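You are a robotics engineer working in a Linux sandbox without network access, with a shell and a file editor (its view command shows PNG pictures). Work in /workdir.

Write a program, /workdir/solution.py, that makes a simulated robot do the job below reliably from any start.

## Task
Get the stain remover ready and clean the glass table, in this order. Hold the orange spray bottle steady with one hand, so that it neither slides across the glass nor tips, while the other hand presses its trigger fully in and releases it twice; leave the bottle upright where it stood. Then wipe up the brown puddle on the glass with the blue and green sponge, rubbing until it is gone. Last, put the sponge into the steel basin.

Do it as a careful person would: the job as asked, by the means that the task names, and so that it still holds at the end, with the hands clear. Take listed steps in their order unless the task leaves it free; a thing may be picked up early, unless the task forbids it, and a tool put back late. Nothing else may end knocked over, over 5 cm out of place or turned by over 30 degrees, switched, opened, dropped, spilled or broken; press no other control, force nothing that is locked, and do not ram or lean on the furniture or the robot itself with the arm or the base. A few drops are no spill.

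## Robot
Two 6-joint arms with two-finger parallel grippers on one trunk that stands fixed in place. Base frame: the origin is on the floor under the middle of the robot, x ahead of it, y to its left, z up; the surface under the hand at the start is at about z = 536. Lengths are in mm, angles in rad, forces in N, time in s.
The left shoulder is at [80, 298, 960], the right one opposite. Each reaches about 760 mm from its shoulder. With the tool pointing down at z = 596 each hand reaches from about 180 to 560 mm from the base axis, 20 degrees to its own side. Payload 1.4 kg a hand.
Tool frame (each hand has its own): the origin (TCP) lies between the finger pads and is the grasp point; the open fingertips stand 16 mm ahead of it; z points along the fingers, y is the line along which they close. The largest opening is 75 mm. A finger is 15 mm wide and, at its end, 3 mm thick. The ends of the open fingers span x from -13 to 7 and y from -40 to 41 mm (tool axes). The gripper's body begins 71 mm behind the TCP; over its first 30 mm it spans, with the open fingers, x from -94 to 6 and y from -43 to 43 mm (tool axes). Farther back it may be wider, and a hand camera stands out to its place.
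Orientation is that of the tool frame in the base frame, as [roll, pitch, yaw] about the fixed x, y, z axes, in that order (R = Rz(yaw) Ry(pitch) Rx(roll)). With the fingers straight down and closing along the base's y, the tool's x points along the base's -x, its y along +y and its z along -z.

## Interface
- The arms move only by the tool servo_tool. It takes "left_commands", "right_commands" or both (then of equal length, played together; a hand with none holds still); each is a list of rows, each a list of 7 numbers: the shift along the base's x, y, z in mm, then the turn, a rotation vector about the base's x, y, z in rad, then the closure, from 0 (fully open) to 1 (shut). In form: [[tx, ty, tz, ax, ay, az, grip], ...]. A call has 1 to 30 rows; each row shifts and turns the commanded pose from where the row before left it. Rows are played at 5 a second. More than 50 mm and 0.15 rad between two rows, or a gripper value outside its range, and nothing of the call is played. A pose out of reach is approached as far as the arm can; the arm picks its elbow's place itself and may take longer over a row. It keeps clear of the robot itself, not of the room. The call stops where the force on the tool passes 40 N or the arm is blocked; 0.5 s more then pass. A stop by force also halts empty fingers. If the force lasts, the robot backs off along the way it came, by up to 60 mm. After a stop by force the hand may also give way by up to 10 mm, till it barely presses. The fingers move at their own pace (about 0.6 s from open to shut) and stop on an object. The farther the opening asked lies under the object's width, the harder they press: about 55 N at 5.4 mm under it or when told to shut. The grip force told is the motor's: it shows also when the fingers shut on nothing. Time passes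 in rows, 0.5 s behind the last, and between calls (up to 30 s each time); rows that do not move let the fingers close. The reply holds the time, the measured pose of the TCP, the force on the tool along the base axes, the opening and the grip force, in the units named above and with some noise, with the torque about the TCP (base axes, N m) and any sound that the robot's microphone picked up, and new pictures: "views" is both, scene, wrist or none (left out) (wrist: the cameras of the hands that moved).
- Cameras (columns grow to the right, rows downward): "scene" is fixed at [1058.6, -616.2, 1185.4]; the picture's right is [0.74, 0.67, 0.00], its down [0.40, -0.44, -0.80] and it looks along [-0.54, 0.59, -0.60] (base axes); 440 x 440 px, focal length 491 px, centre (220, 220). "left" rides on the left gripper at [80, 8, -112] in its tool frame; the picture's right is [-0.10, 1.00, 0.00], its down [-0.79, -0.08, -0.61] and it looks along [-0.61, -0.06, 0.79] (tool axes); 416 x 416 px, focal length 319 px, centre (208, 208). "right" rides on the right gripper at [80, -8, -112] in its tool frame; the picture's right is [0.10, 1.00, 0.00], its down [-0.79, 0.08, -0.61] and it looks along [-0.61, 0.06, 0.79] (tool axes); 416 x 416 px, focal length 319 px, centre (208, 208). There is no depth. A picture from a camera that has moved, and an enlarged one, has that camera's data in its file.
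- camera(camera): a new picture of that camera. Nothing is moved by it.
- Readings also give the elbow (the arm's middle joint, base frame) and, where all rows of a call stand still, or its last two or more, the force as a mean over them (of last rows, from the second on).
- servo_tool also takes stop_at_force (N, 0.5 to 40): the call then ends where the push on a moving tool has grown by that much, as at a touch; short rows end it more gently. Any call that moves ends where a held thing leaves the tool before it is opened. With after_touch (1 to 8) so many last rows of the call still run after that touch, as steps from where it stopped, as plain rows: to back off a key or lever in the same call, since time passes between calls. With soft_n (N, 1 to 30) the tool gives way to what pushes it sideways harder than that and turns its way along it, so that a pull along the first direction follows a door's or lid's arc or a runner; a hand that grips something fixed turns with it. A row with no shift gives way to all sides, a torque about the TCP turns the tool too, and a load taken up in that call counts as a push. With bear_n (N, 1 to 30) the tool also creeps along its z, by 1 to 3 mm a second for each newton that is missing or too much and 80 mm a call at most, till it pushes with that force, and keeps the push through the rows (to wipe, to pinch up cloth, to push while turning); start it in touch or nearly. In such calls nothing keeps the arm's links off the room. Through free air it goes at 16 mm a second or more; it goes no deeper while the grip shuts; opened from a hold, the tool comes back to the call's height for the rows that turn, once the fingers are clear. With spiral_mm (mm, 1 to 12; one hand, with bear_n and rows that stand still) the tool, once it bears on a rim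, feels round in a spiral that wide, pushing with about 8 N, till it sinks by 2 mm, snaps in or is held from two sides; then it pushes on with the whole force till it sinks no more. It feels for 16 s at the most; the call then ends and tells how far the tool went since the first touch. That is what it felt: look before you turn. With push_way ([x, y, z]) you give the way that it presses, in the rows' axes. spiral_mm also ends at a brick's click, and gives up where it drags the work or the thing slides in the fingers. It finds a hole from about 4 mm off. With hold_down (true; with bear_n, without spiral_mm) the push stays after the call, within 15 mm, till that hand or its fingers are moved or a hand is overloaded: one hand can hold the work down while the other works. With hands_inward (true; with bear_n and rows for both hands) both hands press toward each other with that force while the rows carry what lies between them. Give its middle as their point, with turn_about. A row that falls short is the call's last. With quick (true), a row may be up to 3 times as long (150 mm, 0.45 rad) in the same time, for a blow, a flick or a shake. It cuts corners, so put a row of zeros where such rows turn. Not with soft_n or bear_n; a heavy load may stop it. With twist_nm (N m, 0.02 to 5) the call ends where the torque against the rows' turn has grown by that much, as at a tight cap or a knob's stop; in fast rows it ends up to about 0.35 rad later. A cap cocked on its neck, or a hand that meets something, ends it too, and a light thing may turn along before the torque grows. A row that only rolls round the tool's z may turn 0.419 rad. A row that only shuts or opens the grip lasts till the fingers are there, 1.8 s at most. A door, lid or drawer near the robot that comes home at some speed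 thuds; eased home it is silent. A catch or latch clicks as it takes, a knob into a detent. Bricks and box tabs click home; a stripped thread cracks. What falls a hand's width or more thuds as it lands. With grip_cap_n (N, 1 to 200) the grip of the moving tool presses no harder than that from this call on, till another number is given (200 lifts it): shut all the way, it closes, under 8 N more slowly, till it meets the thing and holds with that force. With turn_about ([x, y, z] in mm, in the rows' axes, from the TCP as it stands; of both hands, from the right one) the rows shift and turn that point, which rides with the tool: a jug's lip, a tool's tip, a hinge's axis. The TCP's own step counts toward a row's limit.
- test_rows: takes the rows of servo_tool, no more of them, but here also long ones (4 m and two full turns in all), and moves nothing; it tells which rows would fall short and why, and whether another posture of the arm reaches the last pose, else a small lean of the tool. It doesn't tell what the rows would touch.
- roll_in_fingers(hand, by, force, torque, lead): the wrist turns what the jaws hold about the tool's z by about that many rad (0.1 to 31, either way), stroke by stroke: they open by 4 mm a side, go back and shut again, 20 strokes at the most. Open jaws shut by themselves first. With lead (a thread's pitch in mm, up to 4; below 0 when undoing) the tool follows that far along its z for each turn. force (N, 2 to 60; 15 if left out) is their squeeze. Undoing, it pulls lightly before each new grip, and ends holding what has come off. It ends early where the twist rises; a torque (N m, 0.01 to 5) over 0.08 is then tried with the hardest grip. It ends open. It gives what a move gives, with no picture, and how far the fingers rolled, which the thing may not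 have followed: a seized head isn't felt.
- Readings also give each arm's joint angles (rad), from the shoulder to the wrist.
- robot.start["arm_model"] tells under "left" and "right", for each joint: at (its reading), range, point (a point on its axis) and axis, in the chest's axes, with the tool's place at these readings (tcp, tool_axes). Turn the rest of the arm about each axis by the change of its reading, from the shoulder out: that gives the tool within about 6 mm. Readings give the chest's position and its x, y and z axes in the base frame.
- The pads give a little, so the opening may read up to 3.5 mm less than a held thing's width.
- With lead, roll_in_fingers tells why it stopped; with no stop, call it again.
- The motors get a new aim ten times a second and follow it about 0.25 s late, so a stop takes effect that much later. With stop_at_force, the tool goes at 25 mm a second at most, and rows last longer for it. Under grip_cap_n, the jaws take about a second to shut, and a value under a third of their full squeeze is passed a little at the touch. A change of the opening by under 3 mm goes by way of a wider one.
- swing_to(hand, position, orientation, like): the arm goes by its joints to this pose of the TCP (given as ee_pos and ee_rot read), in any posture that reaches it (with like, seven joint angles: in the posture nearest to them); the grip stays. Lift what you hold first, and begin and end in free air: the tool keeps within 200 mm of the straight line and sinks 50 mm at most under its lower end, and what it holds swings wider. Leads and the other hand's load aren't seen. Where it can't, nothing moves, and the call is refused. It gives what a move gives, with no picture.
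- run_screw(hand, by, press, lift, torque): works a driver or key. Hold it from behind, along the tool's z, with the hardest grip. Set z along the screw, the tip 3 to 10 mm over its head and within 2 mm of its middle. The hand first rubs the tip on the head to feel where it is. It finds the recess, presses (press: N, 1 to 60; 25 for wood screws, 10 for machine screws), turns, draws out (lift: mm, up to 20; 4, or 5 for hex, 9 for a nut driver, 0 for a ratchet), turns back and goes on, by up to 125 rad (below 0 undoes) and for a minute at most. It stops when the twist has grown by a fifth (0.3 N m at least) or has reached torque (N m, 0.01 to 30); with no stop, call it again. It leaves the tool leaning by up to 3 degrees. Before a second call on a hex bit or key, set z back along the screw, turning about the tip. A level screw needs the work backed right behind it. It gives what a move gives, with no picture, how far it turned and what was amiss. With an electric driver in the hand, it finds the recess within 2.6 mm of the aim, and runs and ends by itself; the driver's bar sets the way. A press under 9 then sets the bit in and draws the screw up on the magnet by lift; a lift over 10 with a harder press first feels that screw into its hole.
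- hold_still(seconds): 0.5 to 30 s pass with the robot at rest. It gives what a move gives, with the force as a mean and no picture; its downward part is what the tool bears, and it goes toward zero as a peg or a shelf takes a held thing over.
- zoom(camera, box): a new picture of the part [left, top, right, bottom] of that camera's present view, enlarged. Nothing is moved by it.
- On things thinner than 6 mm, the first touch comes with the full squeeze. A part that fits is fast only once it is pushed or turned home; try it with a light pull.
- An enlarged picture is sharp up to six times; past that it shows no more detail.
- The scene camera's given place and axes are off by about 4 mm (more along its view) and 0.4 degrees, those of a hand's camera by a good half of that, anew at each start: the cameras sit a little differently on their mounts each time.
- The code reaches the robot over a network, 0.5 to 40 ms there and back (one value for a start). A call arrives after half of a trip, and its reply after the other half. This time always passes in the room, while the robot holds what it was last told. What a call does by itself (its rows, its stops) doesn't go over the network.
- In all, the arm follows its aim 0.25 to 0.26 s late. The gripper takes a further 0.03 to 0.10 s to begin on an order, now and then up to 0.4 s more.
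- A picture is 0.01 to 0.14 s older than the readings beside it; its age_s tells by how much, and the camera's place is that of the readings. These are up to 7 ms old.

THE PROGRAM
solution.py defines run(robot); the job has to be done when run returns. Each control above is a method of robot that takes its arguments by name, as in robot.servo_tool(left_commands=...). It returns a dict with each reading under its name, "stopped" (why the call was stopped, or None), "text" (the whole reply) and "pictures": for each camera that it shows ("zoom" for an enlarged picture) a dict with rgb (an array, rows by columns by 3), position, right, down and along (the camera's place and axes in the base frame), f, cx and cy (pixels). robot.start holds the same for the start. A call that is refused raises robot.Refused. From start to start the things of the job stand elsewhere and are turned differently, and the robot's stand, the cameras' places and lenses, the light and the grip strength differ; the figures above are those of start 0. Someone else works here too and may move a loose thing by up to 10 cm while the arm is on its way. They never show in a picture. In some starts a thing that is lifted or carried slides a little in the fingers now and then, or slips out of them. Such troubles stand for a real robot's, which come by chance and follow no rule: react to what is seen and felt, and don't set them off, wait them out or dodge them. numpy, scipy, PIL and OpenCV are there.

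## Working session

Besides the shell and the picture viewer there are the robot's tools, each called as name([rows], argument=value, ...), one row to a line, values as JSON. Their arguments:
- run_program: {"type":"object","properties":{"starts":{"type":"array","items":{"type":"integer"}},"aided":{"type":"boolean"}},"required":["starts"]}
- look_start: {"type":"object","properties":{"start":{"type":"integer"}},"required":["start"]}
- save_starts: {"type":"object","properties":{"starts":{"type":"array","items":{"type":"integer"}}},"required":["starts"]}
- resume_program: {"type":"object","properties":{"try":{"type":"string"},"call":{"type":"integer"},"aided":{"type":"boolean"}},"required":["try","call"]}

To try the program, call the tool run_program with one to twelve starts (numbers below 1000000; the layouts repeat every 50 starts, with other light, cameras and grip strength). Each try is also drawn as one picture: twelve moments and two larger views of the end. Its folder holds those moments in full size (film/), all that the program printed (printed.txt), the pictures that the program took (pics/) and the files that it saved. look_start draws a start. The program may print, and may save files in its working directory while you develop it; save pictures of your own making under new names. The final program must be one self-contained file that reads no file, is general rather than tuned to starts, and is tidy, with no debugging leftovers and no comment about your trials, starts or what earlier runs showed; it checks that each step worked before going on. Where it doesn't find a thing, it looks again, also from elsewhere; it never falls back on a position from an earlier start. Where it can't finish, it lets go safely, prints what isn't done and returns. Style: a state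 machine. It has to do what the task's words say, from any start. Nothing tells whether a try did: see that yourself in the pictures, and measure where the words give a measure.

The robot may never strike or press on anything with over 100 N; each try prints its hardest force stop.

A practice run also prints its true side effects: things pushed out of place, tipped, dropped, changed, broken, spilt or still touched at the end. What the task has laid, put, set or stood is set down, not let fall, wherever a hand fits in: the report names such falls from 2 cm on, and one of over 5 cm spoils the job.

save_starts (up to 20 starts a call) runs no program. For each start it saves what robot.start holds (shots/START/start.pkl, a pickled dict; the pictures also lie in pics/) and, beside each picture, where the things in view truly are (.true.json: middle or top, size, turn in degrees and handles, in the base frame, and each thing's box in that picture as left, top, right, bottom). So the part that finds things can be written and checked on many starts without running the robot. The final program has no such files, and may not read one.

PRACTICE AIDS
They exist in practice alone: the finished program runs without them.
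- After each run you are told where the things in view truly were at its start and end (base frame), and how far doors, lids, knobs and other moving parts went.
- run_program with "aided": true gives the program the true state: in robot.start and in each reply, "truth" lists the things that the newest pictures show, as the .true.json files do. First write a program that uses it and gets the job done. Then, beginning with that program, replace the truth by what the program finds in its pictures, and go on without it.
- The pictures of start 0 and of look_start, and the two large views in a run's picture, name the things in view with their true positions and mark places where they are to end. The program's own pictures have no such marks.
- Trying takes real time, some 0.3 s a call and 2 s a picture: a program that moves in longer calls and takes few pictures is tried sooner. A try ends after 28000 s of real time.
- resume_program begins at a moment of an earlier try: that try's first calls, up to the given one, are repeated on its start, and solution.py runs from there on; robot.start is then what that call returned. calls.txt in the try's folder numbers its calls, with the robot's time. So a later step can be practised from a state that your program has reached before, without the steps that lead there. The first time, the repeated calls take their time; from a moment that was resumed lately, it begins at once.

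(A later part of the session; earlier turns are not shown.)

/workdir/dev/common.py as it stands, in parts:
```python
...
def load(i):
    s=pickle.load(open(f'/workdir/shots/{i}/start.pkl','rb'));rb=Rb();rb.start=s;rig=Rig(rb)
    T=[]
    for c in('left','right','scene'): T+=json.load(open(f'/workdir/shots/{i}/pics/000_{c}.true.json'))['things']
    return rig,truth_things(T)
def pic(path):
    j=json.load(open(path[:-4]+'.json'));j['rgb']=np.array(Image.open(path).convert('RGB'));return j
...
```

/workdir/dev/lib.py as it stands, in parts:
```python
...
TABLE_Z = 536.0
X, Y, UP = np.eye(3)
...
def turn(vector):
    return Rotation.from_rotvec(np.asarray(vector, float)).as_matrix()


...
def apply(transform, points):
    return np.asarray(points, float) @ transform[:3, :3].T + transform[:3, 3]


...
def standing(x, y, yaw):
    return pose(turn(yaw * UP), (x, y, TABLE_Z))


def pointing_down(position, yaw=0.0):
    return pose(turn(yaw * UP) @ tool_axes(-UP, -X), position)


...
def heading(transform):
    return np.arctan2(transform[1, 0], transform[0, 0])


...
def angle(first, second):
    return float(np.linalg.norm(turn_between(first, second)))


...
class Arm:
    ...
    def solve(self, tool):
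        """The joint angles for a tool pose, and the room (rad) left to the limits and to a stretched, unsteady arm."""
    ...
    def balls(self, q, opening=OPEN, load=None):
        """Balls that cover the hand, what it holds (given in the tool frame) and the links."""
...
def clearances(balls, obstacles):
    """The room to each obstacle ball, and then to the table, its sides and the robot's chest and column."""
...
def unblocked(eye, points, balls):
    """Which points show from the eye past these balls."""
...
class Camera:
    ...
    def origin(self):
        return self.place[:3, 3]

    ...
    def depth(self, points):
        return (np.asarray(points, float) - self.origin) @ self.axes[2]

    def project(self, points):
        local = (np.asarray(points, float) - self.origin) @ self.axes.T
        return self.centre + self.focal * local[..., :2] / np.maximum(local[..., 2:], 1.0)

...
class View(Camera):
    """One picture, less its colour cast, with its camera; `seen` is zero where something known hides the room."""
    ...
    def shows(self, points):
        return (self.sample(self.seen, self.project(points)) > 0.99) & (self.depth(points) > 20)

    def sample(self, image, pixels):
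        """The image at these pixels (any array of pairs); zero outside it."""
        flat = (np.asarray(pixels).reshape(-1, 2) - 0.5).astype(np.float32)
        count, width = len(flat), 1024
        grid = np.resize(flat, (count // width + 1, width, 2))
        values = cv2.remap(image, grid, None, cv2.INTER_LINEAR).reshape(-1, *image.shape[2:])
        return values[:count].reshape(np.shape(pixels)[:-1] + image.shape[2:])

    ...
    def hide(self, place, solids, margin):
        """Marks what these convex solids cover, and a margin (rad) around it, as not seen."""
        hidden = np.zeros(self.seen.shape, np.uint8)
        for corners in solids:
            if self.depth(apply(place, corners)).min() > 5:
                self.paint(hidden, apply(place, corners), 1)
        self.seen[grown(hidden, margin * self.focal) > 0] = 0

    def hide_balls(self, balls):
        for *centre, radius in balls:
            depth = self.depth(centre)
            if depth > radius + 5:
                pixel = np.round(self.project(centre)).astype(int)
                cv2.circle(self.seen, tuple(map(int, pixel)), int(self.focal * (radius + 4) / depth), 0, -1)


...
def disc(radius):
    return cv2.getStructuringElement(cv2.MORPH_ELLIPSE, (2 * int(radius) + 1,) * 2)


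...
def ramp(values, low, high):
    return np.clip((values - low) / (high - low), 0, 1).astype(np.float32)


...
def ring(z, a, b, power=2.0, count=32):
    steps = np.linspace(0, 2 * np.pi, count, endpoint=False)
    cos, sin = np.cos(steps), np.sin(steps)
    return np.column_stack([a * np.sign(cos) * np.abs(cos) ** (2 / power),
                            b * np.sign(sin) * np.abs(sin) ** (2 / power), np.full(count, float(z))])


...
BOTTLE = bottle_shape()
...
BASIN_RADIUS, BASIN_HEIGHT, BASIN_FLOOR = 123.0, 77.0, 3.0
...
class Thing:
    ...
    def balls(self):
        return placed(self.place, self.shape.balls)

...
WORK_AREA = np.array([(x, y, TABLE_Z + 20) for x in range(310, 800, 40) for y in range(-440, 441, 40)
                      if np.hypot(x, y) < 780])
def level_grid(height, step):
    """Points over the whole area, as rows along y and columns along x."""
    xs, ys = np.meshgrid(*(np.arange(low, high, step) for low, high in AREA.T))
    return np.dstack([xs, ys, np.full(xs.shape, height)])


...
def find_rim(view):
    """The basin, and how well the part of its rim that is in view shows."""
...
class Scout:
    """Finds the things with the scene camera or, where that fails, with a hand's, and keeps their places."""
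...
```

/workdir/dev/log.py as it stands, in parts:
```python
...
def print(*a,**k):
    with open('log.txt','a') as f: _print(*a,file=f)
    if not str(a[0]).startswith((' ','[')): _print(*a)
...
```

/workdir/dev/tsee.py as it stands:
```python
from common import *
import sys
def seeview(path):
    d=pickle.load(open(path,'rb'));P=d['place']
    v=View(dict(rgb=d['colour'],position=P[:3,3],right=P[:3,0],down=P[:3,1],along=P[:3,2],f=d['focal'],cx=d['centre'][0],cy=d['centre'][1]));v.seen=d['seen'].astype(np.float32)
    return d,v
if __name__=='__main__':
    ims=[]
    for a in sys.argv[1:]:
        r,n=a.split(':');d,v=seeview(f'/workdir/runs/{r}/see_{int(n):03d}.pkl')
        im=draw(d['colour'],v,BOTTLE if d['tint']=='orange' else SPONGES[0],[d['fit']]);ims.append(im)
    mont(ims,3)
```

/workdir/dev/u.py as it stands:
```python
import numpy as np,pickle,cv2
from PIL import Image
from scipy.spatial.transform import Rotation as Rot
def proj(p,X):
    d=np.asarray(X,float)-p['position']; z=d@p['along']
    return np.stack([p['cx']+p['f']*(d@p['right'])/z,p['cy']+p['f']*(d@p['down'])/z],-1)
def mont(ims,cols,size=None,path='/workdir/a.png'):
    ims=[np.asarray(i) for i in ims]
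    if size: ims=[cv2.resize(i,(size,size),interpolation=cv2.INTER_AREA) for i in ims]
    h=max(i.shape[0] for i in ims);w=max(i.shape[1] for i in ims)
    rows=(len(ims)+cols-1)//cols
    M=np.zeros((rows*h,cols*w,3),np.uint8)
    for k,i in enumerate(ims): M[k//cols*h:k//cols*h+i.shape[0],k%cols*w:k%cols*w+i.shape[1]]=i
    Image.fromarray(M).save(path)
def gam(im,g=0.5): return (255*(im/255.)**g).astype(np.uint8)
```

View /workdir/a.png

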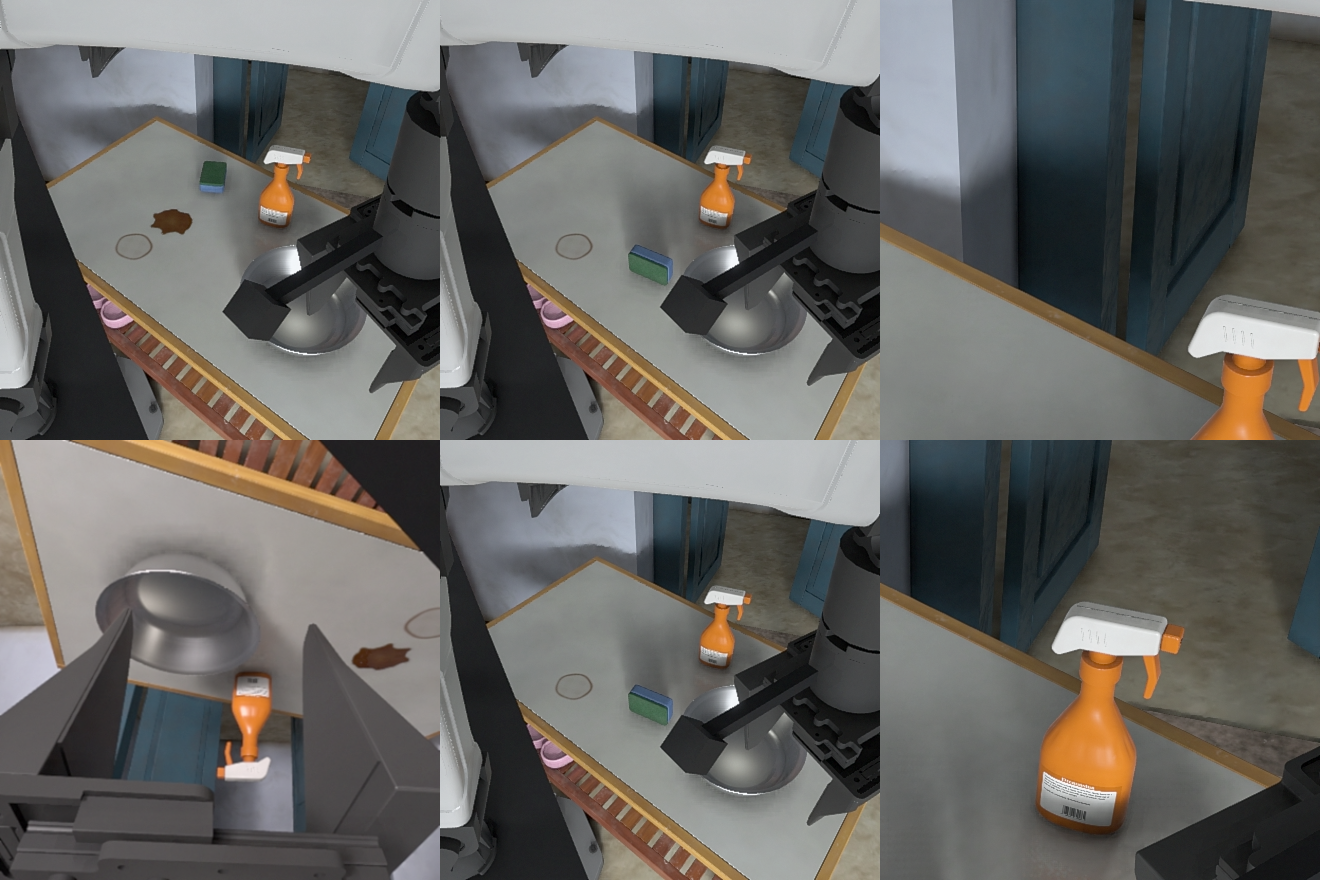

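```bash
cd /workdir/dev; cat > tpark.py <<'E'
from common import *
np.set_printoptions(precision=2)
pts=np.vstack([WORK_AREA, WORK_AREA[np.abs(WORK_AREA[:, 1]) < 220] + 180 * UP])
for i in range(30):
    rig,th=load(i);sc=Scout(rig);row=f'{i} cam {rig.camera.origin.round(0)}'
    rim=apply(th['basin'].place,ring(77,123,123))
    for h in rig.hands:
        def ev(t):
            q,room=h.arm.solve(t);b=h.arm.balls(q)
            return (room>.1 and clearances(b,Scout.UNKNOWN).min()>20),round(unblocked(rig.camera.origin,pts,b+[0,0,0,10]).mean(),2),round(unblocked(rig.camera.origin,rim,b+[0,0,0,10]).mean(),2)
        now=ev(sc.parking[h])
        if now[1]<.97:
            c=[(ev(pointing_down((x,y*h.arm.side,z),yaw)),x,y,z,yaw) for x in (280,330,380,450) for y in (130,230,330,430) for z in (900,1000,1100) for yaw in (0,)]
            c.sort(key=lambda c:c[0][:2],reverse=True)
            row+=f' | {h.name} {sc.parking[h][:3,3]} {now[1:]} -> '+' '.join(f'{k[1:4]}{k[0][1]}/{k[0][2]}' for k in c[:3])
    print(row.replace('np.float64',''))
E
python3 tpark.py
```

```text
0 cam [1059. -616. 1185.]
1 cam [ 801.  392. 1338.]
2 cam [ 835. -728. 1638.]
3 cam [ 987.  460. 1169.]
4 cam [ 664. -601. 1368.]
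5 cam [1321.  576. 1480.]
6 cam [1079. -284. 1462.]
7 cam [1255. -200. 1198.]
8 cam [1044. -771. 1513.]
9 cam [ 955. -519. 1721.]
10 cam [1063. -483. 1234.]
11 cam [ 105. -644. 1330.] | right [ 330. -230. 1000.] ((0.86), (1.0)) -> (280, 130, 1000)0.98/1.0 (330, 230, 1000)0.86/1.0 (380, 130, 900)0.84/1.0
12 cam [1108. -557. 1173.]
13 cam [1314.   52. 1229.]
14 cam [ 886.  552. 1234.]
15 cam [1031. -149. 1398.]
16 cam [1446. -389. 1446.]
17 cam [ 1145. -1030.  1795.]
18 cam [1119. -227. 1220.]
19 cam [1288. -111. 1287.]
20 cam [1112. -387. 1285.]
21 cam [1118.  187. 1368.]
22 cam [ 643. -737. 1199.]
23 cam [1094.  330. 1237.]
24 cam [1159.  303. 1185.]
25 cam [ 903.  454. 1271.]
26 cam [1239.   19. 1258.]
27 cam [1434.  346. 1370.]
28 cam [1276.  769. 1914.]
29 cam [ 855.  517. 1146.]
```

save_starts(starts=[525,75,125,175,53,54,58,61,62,64,66,68,70,72,73,74,76,77,78,79])

```text
shots/525: start.pkl, pics/000_scene.true.json, pics/000_right.true.json, pics/000_left.true.json
shots/75: start.pkl, pics/000_scene.true.json, pics/000_right.true.json, pics/000_left.true.json
shots/125: start.pkl, pics/000_scene.true.json, pics/000_right.true.json, pics/000_left.true.json
shots/175: start.pkl, pics/000_scene.true.json, pics/000_right.true.json, pics/000_left.true.json
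shots/53: start.pkl, pics/000_scene.true.json, pics/000_right.true.json, pics/000_left.true.json
shots/54: start.pkl, pics/000_scene.true.json, pics/000_right.true.json, pics/000_left.true.json
shots/58: start.pkl, pics/000_scene.true.json, pics/000_right.true.json, pics/000_left.true.json
shots/61: start.pkl, pics/000_scene.true.json, pics/000_right.true.json, pics/000_left.true.json
shots/62: start.pkl, pics/000_scene.true.json, pics/000_right.true.json, pics/000_left.true.json
shots/64: start.pkl, pics/000_scene.true.json, pics/000_right.true.json, pics/000_left.true.json
shots/66: start.pkl, pics/000_scene.true.json, pics/000_right.true.json, pics/000_left.true.json
shots/68: start.pkl, pics/000_scene.true.json, pics/000_right.true.json, pics/000_left.true.json
shots/70: start.pkl, pics/000_scene.true.json, pics/000_right.true.json, pics/000_left.true.json
shots/72: start.pkl, pics/000_scene.true.json, pics/000_right.true.json, pics/000_left.true.json
shots/73: start.pkl, pics/000_scene.true.json, pics/000_right.true.json, pics/000_left.true.json
shots/74: start.pkl, pics/000_scene.true.json, pics/000_right.true.json, pics/000_left.true.json
shots/76: start.pkl, pics/000_scene.true.json, pics/000_right.true.json, pics/000_left.true.json
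shots/77: start.pkl, pics/000_scene.true.json, pics/000_right.true.json, pics/000_left.true.json
shots/78: start.pkl, pics/000_scene.true.json, pics/000_right.true.json, pics/000_left.true.json
shots/79: start.pkl, pics/000_scene.true.json, pics/000_right.true.json, pics/000_left.true.json
```

save_starts(starts=[600,601,602,603,604,605,606,607,608,609,610,611,612,613,614,615,616,617,618,619])

```text
shots/600: start.pkl, pics/000_scene.true.json, pics/000_right.true.json, pics/000_left.true.json
shots/601: start.pkl, pics/000_scene.true.json, pics/000_right.true.json, pics/000_left.true.json
shots/602: start.pkl, pics/000_scene.true.json, pics/000_right.true.json, pics/000_left.true.json
shots/603: start.pkl, pics/000_scene.true.json, pics/000_right.true.json, pics/000_left.true.json
shots/604: start.pkl, pics/000_scene.true.json, pics/000_right.true.json, pics/000_left.true.json
shots/605: start.pkl, pics/000_scene.true.json, pics/000_right.true.json, pics/000_left.true.json
shots/606: start.pkl, pics/000_scene.true.json, pics/000_right.true.json, pics/000_left.true.json
shots/607: start.pkl, pics/000_scene.true.json, pics/000_right.true.json, pics/000_left.true.json
shots/608: start.pkl, pics/000_scene.true.json, pics/000_right.true.json, pics/000_left.true.json
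shots/609: start.pkl, pics/000_scene.true.json, pics/000_right.true.json, pics/000_left.true.json
shots/610: start.pkl, pics/000_scene.true.json, pics/000_right.true.json, pics/000_left.true.json
shots/611: start.pkl, pics/000_scene.true.json, pics/000_right.true.json, pics/000_left.true.json
shots/612: start.pkl, pics/000_scene.true.json, pics/000_right.true.json, pics/000_left.true.json
shots/613: start.pkl, pics/000_scene.true.json, pics/000_right.true.json, pics/000_left.true.json
shots/614: start.pkl, pics/000_scene.true.json, pics/000_right.true.json, pics/000_left.true.json
shots/615: start.pkl, pics/000_scene.true.json, pics/000_right.true.json, pics/000_left.true.json
shots/616: start.pkl, pics/000_scene.true.json, pics/000_right.true.json, pics/000_left.true.json
shots/617: start.pkl, pics/000_scene.true.json, pics/000_right.true.json, pics/000_left.true.json
shots/618: start.pkl, pics/000_scene.true.json, pics/000_right.true.json, pics/000_left.true.json
shots/619: start.pkl, pics/000_scene.true.json, pics/000_right.true.json, pics/000_left.true.json
```

save_starts(starts=[620,621,622,623,624,625,626,627,628,629,650,651,652,653,654,655,656,657,658,659])

```text
shots/620: start.pkl, pics/000_scene.true.json, pics/000_right.true.json, pics/000_left.true.json
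shots/621: start.pkl, pics/000_scene.true.json, pics/000_right.true.json, pics/000_left.true.json
shots/622: start.pkl, pics/000_scene.true.json, pics/000_right.true.json, pics/000_left.true.json
shots/623: start.pkl, pics/000_scene.true.json, pics/000_right.true.json, pics/000_left.true.json
shots/624: start.pkl, pics/000_scene.true.json, pics/000_right.true.json, pics/000_left.true.json
shots/625: start.pkl, pics/000_scene.true.json, pics/000_right.true.json, pics/000_left.true.json
shots/626: start.pkl, pics/000_scene.true.json, pics/000_right.true.json, pics/000_left.true.json
shots/627: start.pkl, pics/000_scene.true.json, pics/000_right.true.json, pics/000_left.true.json
shots/628: start.pkl, pics/000_scene.true.json, pics/000_right.true.json, pics/000_left.true.json
shots/629: start.pkl, pics/000_scene.true.json, pics/000_right.true.json, pics/000_left.true.json
shots/650: start.pkl, pics/000_scene.true.json, pics/000_right.true.json, pics/000_left.true.json
shots/651: start.pkl, pics/000_scene.true.json, pics/000_right.true.json, pics/000_left.true.json
shots/652: start.pkl, pics/000_scene.true.json, pics/000_right.true.json, pics/000_left.true.json
shots/653: start.pkl, pics/000_scene.true.json, pics/000_right.true.json, pics/000_left.true.json
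shots/654: start.pkl, pics/000_scene.true.json, pics/000_right.true.json, pics/000_left.true.json
shots/655: start.pkl, pics/000_scene.true.json, pics/000_right.true.json, pics/000_left.true.json
shots/656: start.pkl, pics/000_scene.true.json, pics/000_right.true.json, pics/000_left.true.json
shots/657: start.pkl, pics/000_scene.true.json, pics/000_right.true.json, pics/000_left.true.json
shots/658: start.pkl, pics/000_scene.true.json, pics/000_right.true.json, pics/000_left.true.json
shots/659: start.pkl, pics/000_scene.true.json, pics/000_right.true.json, pics/000_left.true.json
```

save_starts(starts=[660,661,662,663,664,665,666,667,668,669,670,671,672,673,674,675,676,677,678,679])

```text
shots/660: start.pkl, pics/000_scene.true.json, pics/000_right.true.json, pics/000_left.true.json
shots/661: start.pkl, pics/000_scene.true.json, pics/000_right.true.json, pics/000_left.true.json
shots/662: start.pkl, pics/000_scene.true.json, pics/000_right.true.json, pics/000_left.true.json
shots/663: start.pkl, pics/000_scene.true.json, pics/000_right.true.json, pics/000_left.true.json
shots/664: start.pkl, pics/000_scene.true.json, pics/000_right.true.json, pics/000_left.true.json
shots/665: start.pkl, pics/000_scene.true.json, pics/000_right.true.json, pics/000_left.true.json
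shots/666: start.pkl, pics/000_scene.true.json, pics/000_right.true.json, pics/000_left.true.json
shots/667: start.pkl, pics/000_scene.true.json, pics/000_right.true.json, pics/000_left.true.json
shots/668: start.pkl, pics/000_scene.true.json, pics/000_right.true.json, pics/000_left.true.json
shots/669: start.pkl, pics/000_scene.true.json, pics/000_right.true.json, pics/000_left.true.json
shots/670: start.pkl, pics/000_scene.true.json, pics/000_right.true.json, pics/000_left.true.json
shots/671: start.pkl, pics/000_scene.true.json, pics/000_right.true.json, pics/000_left.true.json
shots/672: start.pkl, pics/000_scene.true.json, pics/000_right.true.json, pics/000_left.true.json
shots/673: start.pkl, pics/000_scene.true.json, pics/000_right.true.json, pics/000_left.true.json
shots/674: start.pkl, pics/000_scene.true.json, pics/000_right.true.json, pics/000_left.true.json
shots/675: start.pkl, pics/000_scene.true.json, pics/000_right.true.json, pics/000_left.true.json
shots/676: start.pkl, pics/000_scene.true.json, pics/000_right.true.json, pics/000_left.true.json
shots/677: start.pkl, pics/000_scene.true.json, pics/000_right.true.json, pics/000_left.true.json
shots/678: start.pkl, pics/000_scene.true.json, pics/000_right.true.json, pics/000_left.true.json
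shots/679: start.pkl, pics/000_scene.true.json, pics/000_right.true.json, pics/000_left.true.json
```

```bash
cd /workdir/dev; sed -i 's/for i in range(30):/import os\nfor i in sorted(map(int,os.listdir("\/workdir\/shots"))):/; s/    print(row.replace/    if "|" in row: print(row.replace/' tpark.py; python3 tpark.py
```

```text
11 cam [ 105. -644. 1330.] | right [ 330. -230. 1000.] ((0.86), (1.0)) -> (280, 130, 1000)0.98/1.0 (330, 230, 1000)0.86/1.0 (380, 130, 900)0.84/1.0
525 cam [ 167. -527. 1306.] | right [ 330. -430. 1000.] ((0.75), (0.22)) -> (280, 130, 1000)0.92/1.0 (380, 130, 900)0.77/1.0 (330, 130, 900)0.75/1.0
625 cam [ 502. -819. 1599.] | right [ 330. -230. 1000.] ((0.92), (1.0)) -> (280, 130, 1000)1.0/1.0 (280, 230, 1000)0.99/1.0 (280, 130, 900)0.98/1.0
```

```bash
cd /workdir/dev; cat > trim3.py <<'E'
from common import *
import os,sys
from multiprocessing import Pool
np.set_printoptions(precision=2)
step=2.0
span=step*np.arange(-78,79);off=span[None,:]+1j*span[:,None];rad=np.abs(off)
def band(R,W): b=np.exp(-.5*((rad-R)/W)**2);return b/b.sum()
def maps(view,W):
    grid=level_grid(TABLE_Z+BASIN_HEIGHT,step)
    col=view.sample(view.colour,view.project(grid))
    image=np.log(col.mean(2)+12)
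    seen=cv2.erode(view.shows(grid).astype(np.float32),disc(2))
    slope=(cv2.Sobel(image,cv2.CV_32F,1,0)+1j*cv2.Sobel(image,cv2.CV_32F,0,1))/8
    edges=seen*slope**2/(np.abs(slope)**2+.02**2)
    f=lambda v,w: cv2.filter2D(v.astype(np.float32),-1,w.astype(np.float32),borderType=cv2.BORDER_CONSTANT)
    def al(e,b): r=b*np.exp(2j*np.angle(off));return f(e.real,r.real)+f(e.imag,r.imag)
    b=band(123,W);o=band(140,6);S=f(seen,b)
    sat=(col.max(2)-col.min(2))/(col.max(2)+20)
    inner=(rad<110)/(rad<110).sum()
    grey=f(seen*(sat<.25),inner)/np.maximum(f(seen,inner),.05)
    A=al(edges,b);O=al(edges,o)
    # four-fold harmonic balance
    return grid,dict(v0=A/np.maximum(S,.5),v1=(A-O)/np.maximum(S,.5),v2=(A-O)/np.maximum(S,.5)*ramp(grey,.4,.8),v3=A/np.maximum(S,.5)*ramp(grey,.4,.8),v4=A/np.maximum(S,.7)*ramp(grey,.4,.8),v5=(A-.5*O)/np.maximum(S,.65)*ramp(grey,.4,.8)),S,grey
def one(i):
    rig,th=load(i);c=th['basin'].place[:3,3];rng=np.random.default_rng(i);out=[]
    for k in range(4):
        v=View(rig.robot.start['pictures']['scene'],rig.cast,True)
        for h in rig.hands: v.hide_balls(h.balls()+[0,0,0,6])
        v.hide(th['bottle'].place,BOTTLE.solids,6/800)
        if k:
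            m=v.project(c+77*UP);r=123*v.focal/v.depth(c);a=rng.uniform(0,7);d=np.array([np.cos(a),np.sin(a)]);n=np.array([-d[1],d[0]])
            p=m+rng.uniform(-1,1)*r*n+rng.uniform(-1.3,.5)*r*d
            cv2.line(v.seen,tuple(p.astype(int).tolist()),tuple((p+600*d).astype(int).tolist()),0,int(r*rng.uniform(.8,2.2)))
        g,M,S,grey=maps(v,1.5);d=np.linalg.norm(g[...,:2]-c[:2],axis=2)
        j=np.where(d<20,M['v0'],-1).argmax()
        d2=np.linalg.norm(g-g.reshape(-1,3)[j],axis=2)
        out.append([S.flat[j],grey.flat[j]]+[x for m in M.values() for x in (np.where(d2<6,m,-1).max(),np.where((d2>14)&(d<130),m,-1).max(),np.where(d>=130,m,-1).max())])
    return out
if __name__=='__main__':
    cv2.setNumThreads(1)
    with Pool(2) as p: R=np.array(sum(p.map(one,sorted(map(int,os.listdir('/workdir/shots')))),[]))
    np.save('/tmp/rim.npy',R)
    print(len(R),'grey min',np.sort(R[R[:,0]>.5,1])[:6])
    for k in range(6):
        t,n,f=R[:,2+3*k:5+3*k].T
        print('v',k,'true(S>.9) min',np.sort(t[R[:,0]>.9])[:3],'true(.55<S<.75) p10/50',np.percentile(t[(R[:,0]>.55)&(R[:,0]<.75)],[10,50]),'near max',np.sort(n)[-3:],'near when wins',np.sort(n[n>t])[-3:],'far max',np.sort(f)[-3:])
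E
time OMP_NUM_THREADS=1 python3 trim3.py
```

```text
440 grey min [1. 1. 1. 1. 1. 1.]
v 0 true(S>.9) min [0.58 0.61 0.66] true(.55<S<.75) p10/50 [0.73 0.82] near max [0.69 0.72 0.73] near when wins [0.44 0.45 0.48] far max [0.54 0.54 0.54]
v 1 true(S>.9) min [0.47 0.5  0.57] true(.55<S<.75) p10/50 [0.54 0.72] near max [0.65 0.71 0.73] near when wins [0.34 0.5  0.55] far max [0.44 0.46 0.46]
v 2 true(S>.9) min [0.47 0.5  0.57] true(.55<S<.75) p10/50 [0.54 0.72] near max [0.65 0.71 0.73] near when wins [0.34 0.5  0.55] far max [0.44 0.46 0.46]
v 3 true(S>.9) min [0.58 0.61 0.66] true(.55<S<.75) p10/50 [0.73 0.82] near max [0.69 0.72 0.73] near when wins [0.45 0.46 0.48] far max [0.54 0.54 0.54]
v 4 true(S>.9) min [0.58 0.61 0.66] true(.55<S<.75) p10/50 [0.63 0.74] near max [0.62 0.63 0.65] near when wins [0.34 0.36 0.43] far max [0.48 0.48 0.48]
v 5 true(S>.9) min [0.53 0.56 0.63] true(.55<S<.75) p10/50 [0.61 0.73] near max [0.58 0.59 0.6 ] near when wins [0.29 0.33 0.38] far max [0.44 0.44 0.44]
real	1m33.485s
user	2m56.952s
sys	0m3.931s
```

```bash
cd /workdir/dev; cat > trim4.py <<'E'
from trim3 import *
from tsee import seeview
import glob
def rep(name,v,c):
    o=[]
    for W in (1.5,3):
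        g,M,S,grey=maps(v,W);d=np.linalg.norm(g[...,:2]-c[:2],axis=2)
        j=np.where(d<45,M['v0'],-1).argmax();d2=np.linalg.norm(g-g.reshape(-1,3)[j],axis=2)
        if S.flat[j]<.6 and not name.startswith('/'): return
        o.append(f"W{W} S{S.flat[j]:.2f} err{d.flat[j]:.0f} "+' '.join(f"{k} {np.where(d2<6,M[k],-1).max():.2f}/{np.where(d2>30,M[k],-1).max():.2f}" for k in('v0','v4','v5')))
    print(name[-28:],*o,sep=' | ',flush=True)
d,v=seeview('/workdir/runs/070_start525/see_017.pkl');rig,th=load(525);c=th['basin'].place[:3,3]
v.place=th['bottle'].place@np.linalg.inv(d['fit'])@v.place;rep('/525',v,c)
for f in sorted(glob.glob('/workdir/runs/0[67]*_start*/see_0[012]*.pkl'))[::3]:
    d,v=seeview(f);s=int(f.split('start')[1].split('/')[0])%50
    if d['tint']!='orange' or d['score']<.75: continue
    rig,th=load(s);c=th['basin'].place[:3,3]
    v.place=th['bottle'].place@np.linalg.inv(d['fit'])@v.place
    if v.shows(apply(th['basin'].place,ring(77,123,123))).mean()>.6: rep(f[1:],v,c)
E
time python3 trim4.py
```

```text
/525 | W1.5 S0.85 err12 v0 0.59/0.37 v4 0.59/0.31 v5 0.50/0.26 | W3 S0.85 err12 v0 0.54/0.34 v4 0.54/0.29 v5 0.46/0.24
uns/063_start167/see_015.pkl | W1.5 S1.00 err28 v0 0.03/0.33 v4 0.01/0.23 v5 0.01/0.21 | W3 S1.00 err28 v0 0.02/0.31 v4 0.00/0.22 v5 0.01/0.20
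uns/063_start217/see_015.pkl | W1.5 S1.00 err30 v0 0.04/0.34 v4 0.01/0.25 v5 0.01/0.22 | W3 S1.00 err30 v0 0.02/0.33 v4 0.01/0.24 v5 0.01/0.21
uns/065_start110/see_015.pkl | W1.5 S1.00 err42 v0 0.06/0.25 v4 0.00/0.22 v5 0.00/0.18 | W3 S1.00 err43 v0 0.05/0.23 v4 0.00/0.20 v5 0.00/0.17
uns/065_start217/see_015.pkl | W1.5 S1.00 err32 v0 0.04/0.35 v4 0.01/0.25 v5 0.01/0.22 | W3 S1.00 err32 v0 0.03/0.34 v4 0.01/0.24 v5 0.01/0.21
uns/066_start105/see_026.pkl | W1.5 S0.75 err2 v0 0.61/0.36 v4 0.61/0.26 v5 0.63/0.29 | W3 S0.75 err2 v0 0.56/0.32 v4 0.56/0.23 v5 0.58/0.25
uns/066_start107/see_016.pkl | W1.5 S1.00 err43 v0 0.02/0.33 v4 0.01/0.24 v5 0.02/0.23 | W3 S1.00 err43 v0 0.01/0.32 v4 0.00/0.24 v5 0.01/0.22
uns/066_start112/see_018.pkl | W1.5 S0.98 err43 v0 0.19/0.30 v4 0.19/0.21 v5 0.16/0.21 | W3 S0.97 err43 v0 0.19/0.28 v4 0.19/0.20 v5 0.16/0.19
uns/066_start217/see_015.pkl | W1.5 S1.00 err30 v0 0.04/0.36 v4 0.01/0.26 v5 0.01/0.23 | W3 S1.00 err32 v0 0.03/0.35 v4 0.01/0.25 v5 0.01/0.22
uns/067_start310/see_015.pkl | W1.5 S1.00 err45 v0 0.07/0.28 v4 0.07/0.23 v5 0.06/0.20 | W3 S1.00 err45 v0 0.06/0.26 v4 0.06/0.22 v5 0.06/0.19
uns/067_start367/see_016.pkl | W1.5 S0.93 err19 v0 0.04/0.30 v4 0.00/0.24 v5 0.01/0.20 | W3 S0.93 err19 v0 0.02/0.29 v4 0.00/0.23 v5 0.01/0.19
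uns/068_start171/see_020.pkl | W1.5 S0.63 err12 v0 0.56/0.47 v4 0.50/0.47 v5 0.49/0.37 | W3 S0.63 err12 v0 0.53/0.45 v4 0.47/0.45 v5 0.45/0.36
uns/068_start405/see_023.pkl | W1.5 S0.79 err6 v0 0.59/0.37 v4 0.59/0.30 v5 0.60/0.28 | W3 S0.79 err6 v0 0.53/0.34 v4 0.53/0.28 v5 0.54/0.26
uns/068_start408/see_015.pkl | W1.5 S1.00 err43 v0 0.09/0.39 v4 0.00/0.19 v5 0.00/0.17 | W3 S1.00 err43 v0 0.09/0.38 v4 0.00/0.17 v5 0.00/0.15
uns/069_start413/see_026.pkl | W1.5 S0.85 err8 v0 0.65/0.40 v4 0.65/0.37 v5 0.61/0.29 | W3 S0.84 err8 v0 0.56/0.37 v4 0.56/0.35 v5 0.52/0.27
uns/069_start414/see_023.pkl | W1.5 S0.62 err10 v0 0.26/0.26 v4 0.24/0.23 v5 0.16/0.19 | W3 S0.63 err12 v0 0.25/0.25 v4 0.23/0.23 v5 0.16/0.19
uns/069_start416/see_020.pkl | W1.5 S0.76 err2 v0 0.32/0.35 v4 0.32/0.34 v5 0.36/0.30 | W3 S0.76 err4 v0 0.29/0.33 v4 0.29/0.31 v5 0.33/0.27
uns/070_start523/see_023.pkl | W1.5 S0.83 err9 v0 0.61/0.29 v4 0.61/0.26 v5 0.60/0.23 | W3 S0.82 err7 v0 0.53/0.27 v4 0.53/0.25 v5 0.53/0.22
uns/070_start524/see_016.pkl | W1.5 S0.72 err43 v0 0.03/0.27 v4 0.02/0.19 v5 0.04/0.16 | W3 S0.72 err43 v0 0.03/0.25 v4 0.02/0.18 v5 0.03/0.16
uns/070_start527/see_020.pkl | W1.5 S0.65 err5 v0 0.38/0.33 v4 0.36/0.30 v5 0.38/0.29 | W3 S0.65 err5 v0 0.35/0.30 v4 0.33/0.27 v5 0.36/0.27
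uns/070_start527/see_029.pkl | W1.5 S1.00 err15 v0 0.25/0.40 v4 0.15/0.28 v5 0.13/0.29 | W3 S1.00 err15 v0 0.22/0.37 v4 0.13/0.27 v5 0.11/0.26
real	0m22.462s
user	0m21.982s
sys	0m0.742s
```

```bash
cd /workdir/dev; cat > t1.py <<'E'
from trim3 import *
from tsee import seeview
rig,th=load(525)
for h,q in ((rig.left,None),(rig.right,None)):
    pass
sc=Scout(rig)
for n in ('204_scene','205_zoom','237_zoom','238_zoom','246_scene','248_zoom'):
    v=View(pic(f'/workdir/runs/070_start525/pics/{n}.png'),rig.cast,True)
    for h in rig.hands: v.hide_balls(h.arm.balls(h.arm.solve(sc.parking[h])[0])+[0,0,0,6])
    v.hide(th['bottle'].place,BOTTLE.solids,6/800)
    g,M,S,grey=maps(v,1.5)
    j=M['v0'].argmax();print(n,g.reshape(-1,3)[j],S.flat[j],grey.flat[j],{k:round(float(m.max()),2) for k,m in M.items()})
ims=[]
for f,s in (('063_start167/see_015',17),('065_start110/see_015',10),('068_start408/see_015',8)):
    d,v=seeview(f'/workdir/runs/{f}.pkl');rig,th=load(s);v.place=th['bottle'].place@np.linalg.inv(d['fit'])@v.place
    im=d['colour'].copy()
    for u in v.project(apply(th['basin'].place,ring(77,123,123))): cv2.circle(im,tuple(u.astype(int).tolist()),2,(255,0,0),-1)
    ims.append(im);print(v.depth(th['basin'].middle))
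mont(ims,3)
E
python3 t1.py
```

```text
204_scene [ 500. -212.  613.] 0.32996774 1.0 {'v0': 0.39, 'v1': 0.29, 'v2': 0.29, 'v3': 0.39, 'v4': 0.34, 'v5': 0.29}
205_zoom [762. 186. 613.] 0.510789 0.8356128 {'v0': 0.32, 'v1': 0.3, 'v2': 0.3, 'v3': 0.32, 'v4': 0.3, 'v5': 0.27}
237_zoom [850. 198. 613.] 0.43380472 0.99982536 {'v0': 0.32, 'v1': 0.24, 'v2': 0.24, 'v3': 0.32, 'v4': 0.25, 'v5': 0.21}
238_zoom [762. 186. 613.] 0.510789 0.83480823 {'v0': 0.33, 'v1': 0.3, 'v2': 0.3, 'v3': 0.33, 'v4': 0.24, 'v5': 0.25}
246_scene [ 522. -208.  613.] 0.2236346 1.0 {'v0': 0.38, 'v1': 0.29, 'v2': 0.29, 'v3': 0.38, 'v4': 0.34, 'v5': 0.29}
248_zoom [762. 186. 613.] 0.510789 0.83883077 {'v0': 0.31, 'v1': 0.3, 'v2': 0.3, 'v3': 0.31, 'v4': 0.3, 'v5': 0.27}
482.6936536747376
547.7119191502896
530.1400427312288
```

View /workdir/a.png

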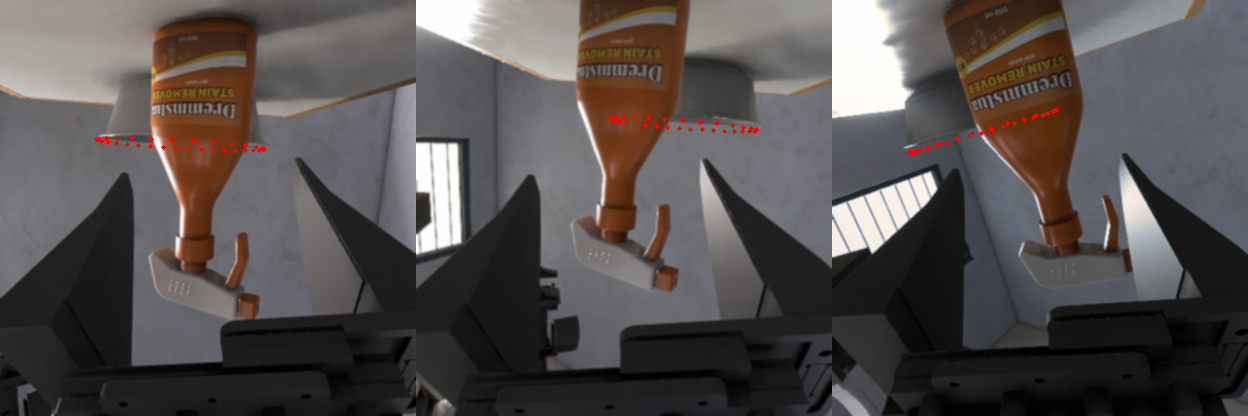

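```bash
cd /workdir/dev; grep -n "^17[0-9] " ../runs/070_start525/moves.txt | cut -c1-250; cat > t1.py <<'E'
from trim3 import *
rig,th=load(525)
sc=Scout(rig)
for h,sh,tw in ((rig.left,[2.5,13.9,-5.9],[2.8,1.7,-1.2]),(rig.right,[-2.2,5.1,-2.7],[2.3,-3.4,-1.8])):
    h.shift=np.array(sh);h.twist=turn(np.radians(tw))
ims=[]
for n in ('204_scene','205_zoom','206_scene','236_scene','237_zoom','238_zoom'):
    v=View(pic(f'/workdir/runs/070_start525/pics/{n}.png'),rig.cast,True)
    for h in rig.hands: v.hide_balls(h.balls(h.arm.solve(sc.parking[h])[0])+[0,0,0,6])
    v.hide(standing(634.8,38.3,heading(th['bottle'].place)),BOTTLE.solids,6/800)
    g,M,S,grey=maps(v,1.5);r=find_rim(v)
    j=M['v0'].argmax();print(n,r[0].place[:2,3],round(r[1],2),g.reshape(-1,3)[j],S.flat[j],grey.flat[j],{k:round(float(m.max()),2) for k,m in M.items()})
    im=(v.colour*(.4+.6*v.seen[...,None])).clip(0,255).astype(np.uint8)
    for u in v.project(apply(standing(712,356,0),ring(77,123,123))): cv2.circle(im,tuple(u.astype(int).tolist()),1,(255,0,0),-1)
    ims.append(im)
mont(ims,3)
E
cat ../src/[0-9]* > lib.py; python3 t1.py
```

```text
87:171 right 1 sum [ 0.4  0.9 -1.4] [ 0.2 -0.3  0.1] from [442.5 -40.  560.4] pos [443.1, -39.0, 559.0] rot [3.075, 0.351, -1.051] q [0.564, 1.55, 0.0, 0.956, 0.689, 1.218, -1.55] F [-2.8, -1.9, 1.4] 74.9 0.1 
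88:172 right 3 sum [0. 0. 0.] [0. 0. 0.] from [442.9 -39.1 559. ] pos [443.2, -38.9, 559.0] rot [3.075, 0.351, -1.051] q [0.564, 1.55, 0.0, 0.956, 0.689, 1.218, -1.55] F [-3.3, -1.5, 2.2] 74.9 0.1 
89:173 right 6 sum [ 11.5 -16.2  56.9] [ 0.3 -0.2  0.2] from [442.9 -39.1 559. ] pos [454.6, -54.2, 609.6] rot [3.086, 0.356, -1.041] q [0.522, 1.384, 0.0, 1.086, 0.733, 1.216, -1.6] F [3.7, 3.7, -2.7] 74.9 0.0 
90:175 right 19 sum [-128.2 -374.9  386.4] [ -23.6    6.3 -119.8] from [455.2 -55.1 615.5] pos [332.0, -427.6, 999.6] rot [-3.136, 0.007, -3.136] q [-0.382, 0.258, 0.0, 1.452, 1.422, 1.573, -0.387] F [3.4, -1.0, 1.1] 74.9 0.1 
204_scene [712. 356.] 0.51 [712. 356. 613.] 0.70068383 0.8098457 {'v0': 0.51, 'v1': 0.34, 'v2': 0.34, 'v3': 0.51, 'v4': 0.51, 'v5': 0.41}
205_zoom [714. 356.] 0.46 [714. 356. 613.] 0.715352 0.8152025 {'v0': 0.46, 'v1': 0.32, 'v2': 0.32, 'v3': 0.46, 'v4': 0.46, 'v5': 0.39}
206_scene [712. 356.] 0.51 [712. 356. 613.] 0.70068383 0.79645455 {'v0': 0.51, 'v1': 0.33, 'v2': 0.33, 'v3': 0.51, 'v4': 0.51, 'v5': 0.41}
236_scene [712. 356.] 0.51 [712. 356. 613.] 0.70068383 0.7611274 {'v0': 0.51, 'v1': 0.32, 'v2': 0.32, 'v3': 0.46, 'v4': 0.46, 'v5': 0.37}
237_zoom [714. 354.] 0.42 [714. 354. 613.] 0.5139885 0.7468338 {'v0': 0.42, 'v1': 0.31, 'v2': 0.29, 'v3': 0.37, 'v4': 0.29, 'v5': 0.3}
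238_zoom [714. 356.] 0.46 [714. 356. 613.] 0.715352 0.7497819 {'v0': 0.46, 'v1': 0.32, 'v2': 0.29, 'v3': 0.4, 'v4': 0.4, 'v5': 0.34}
```

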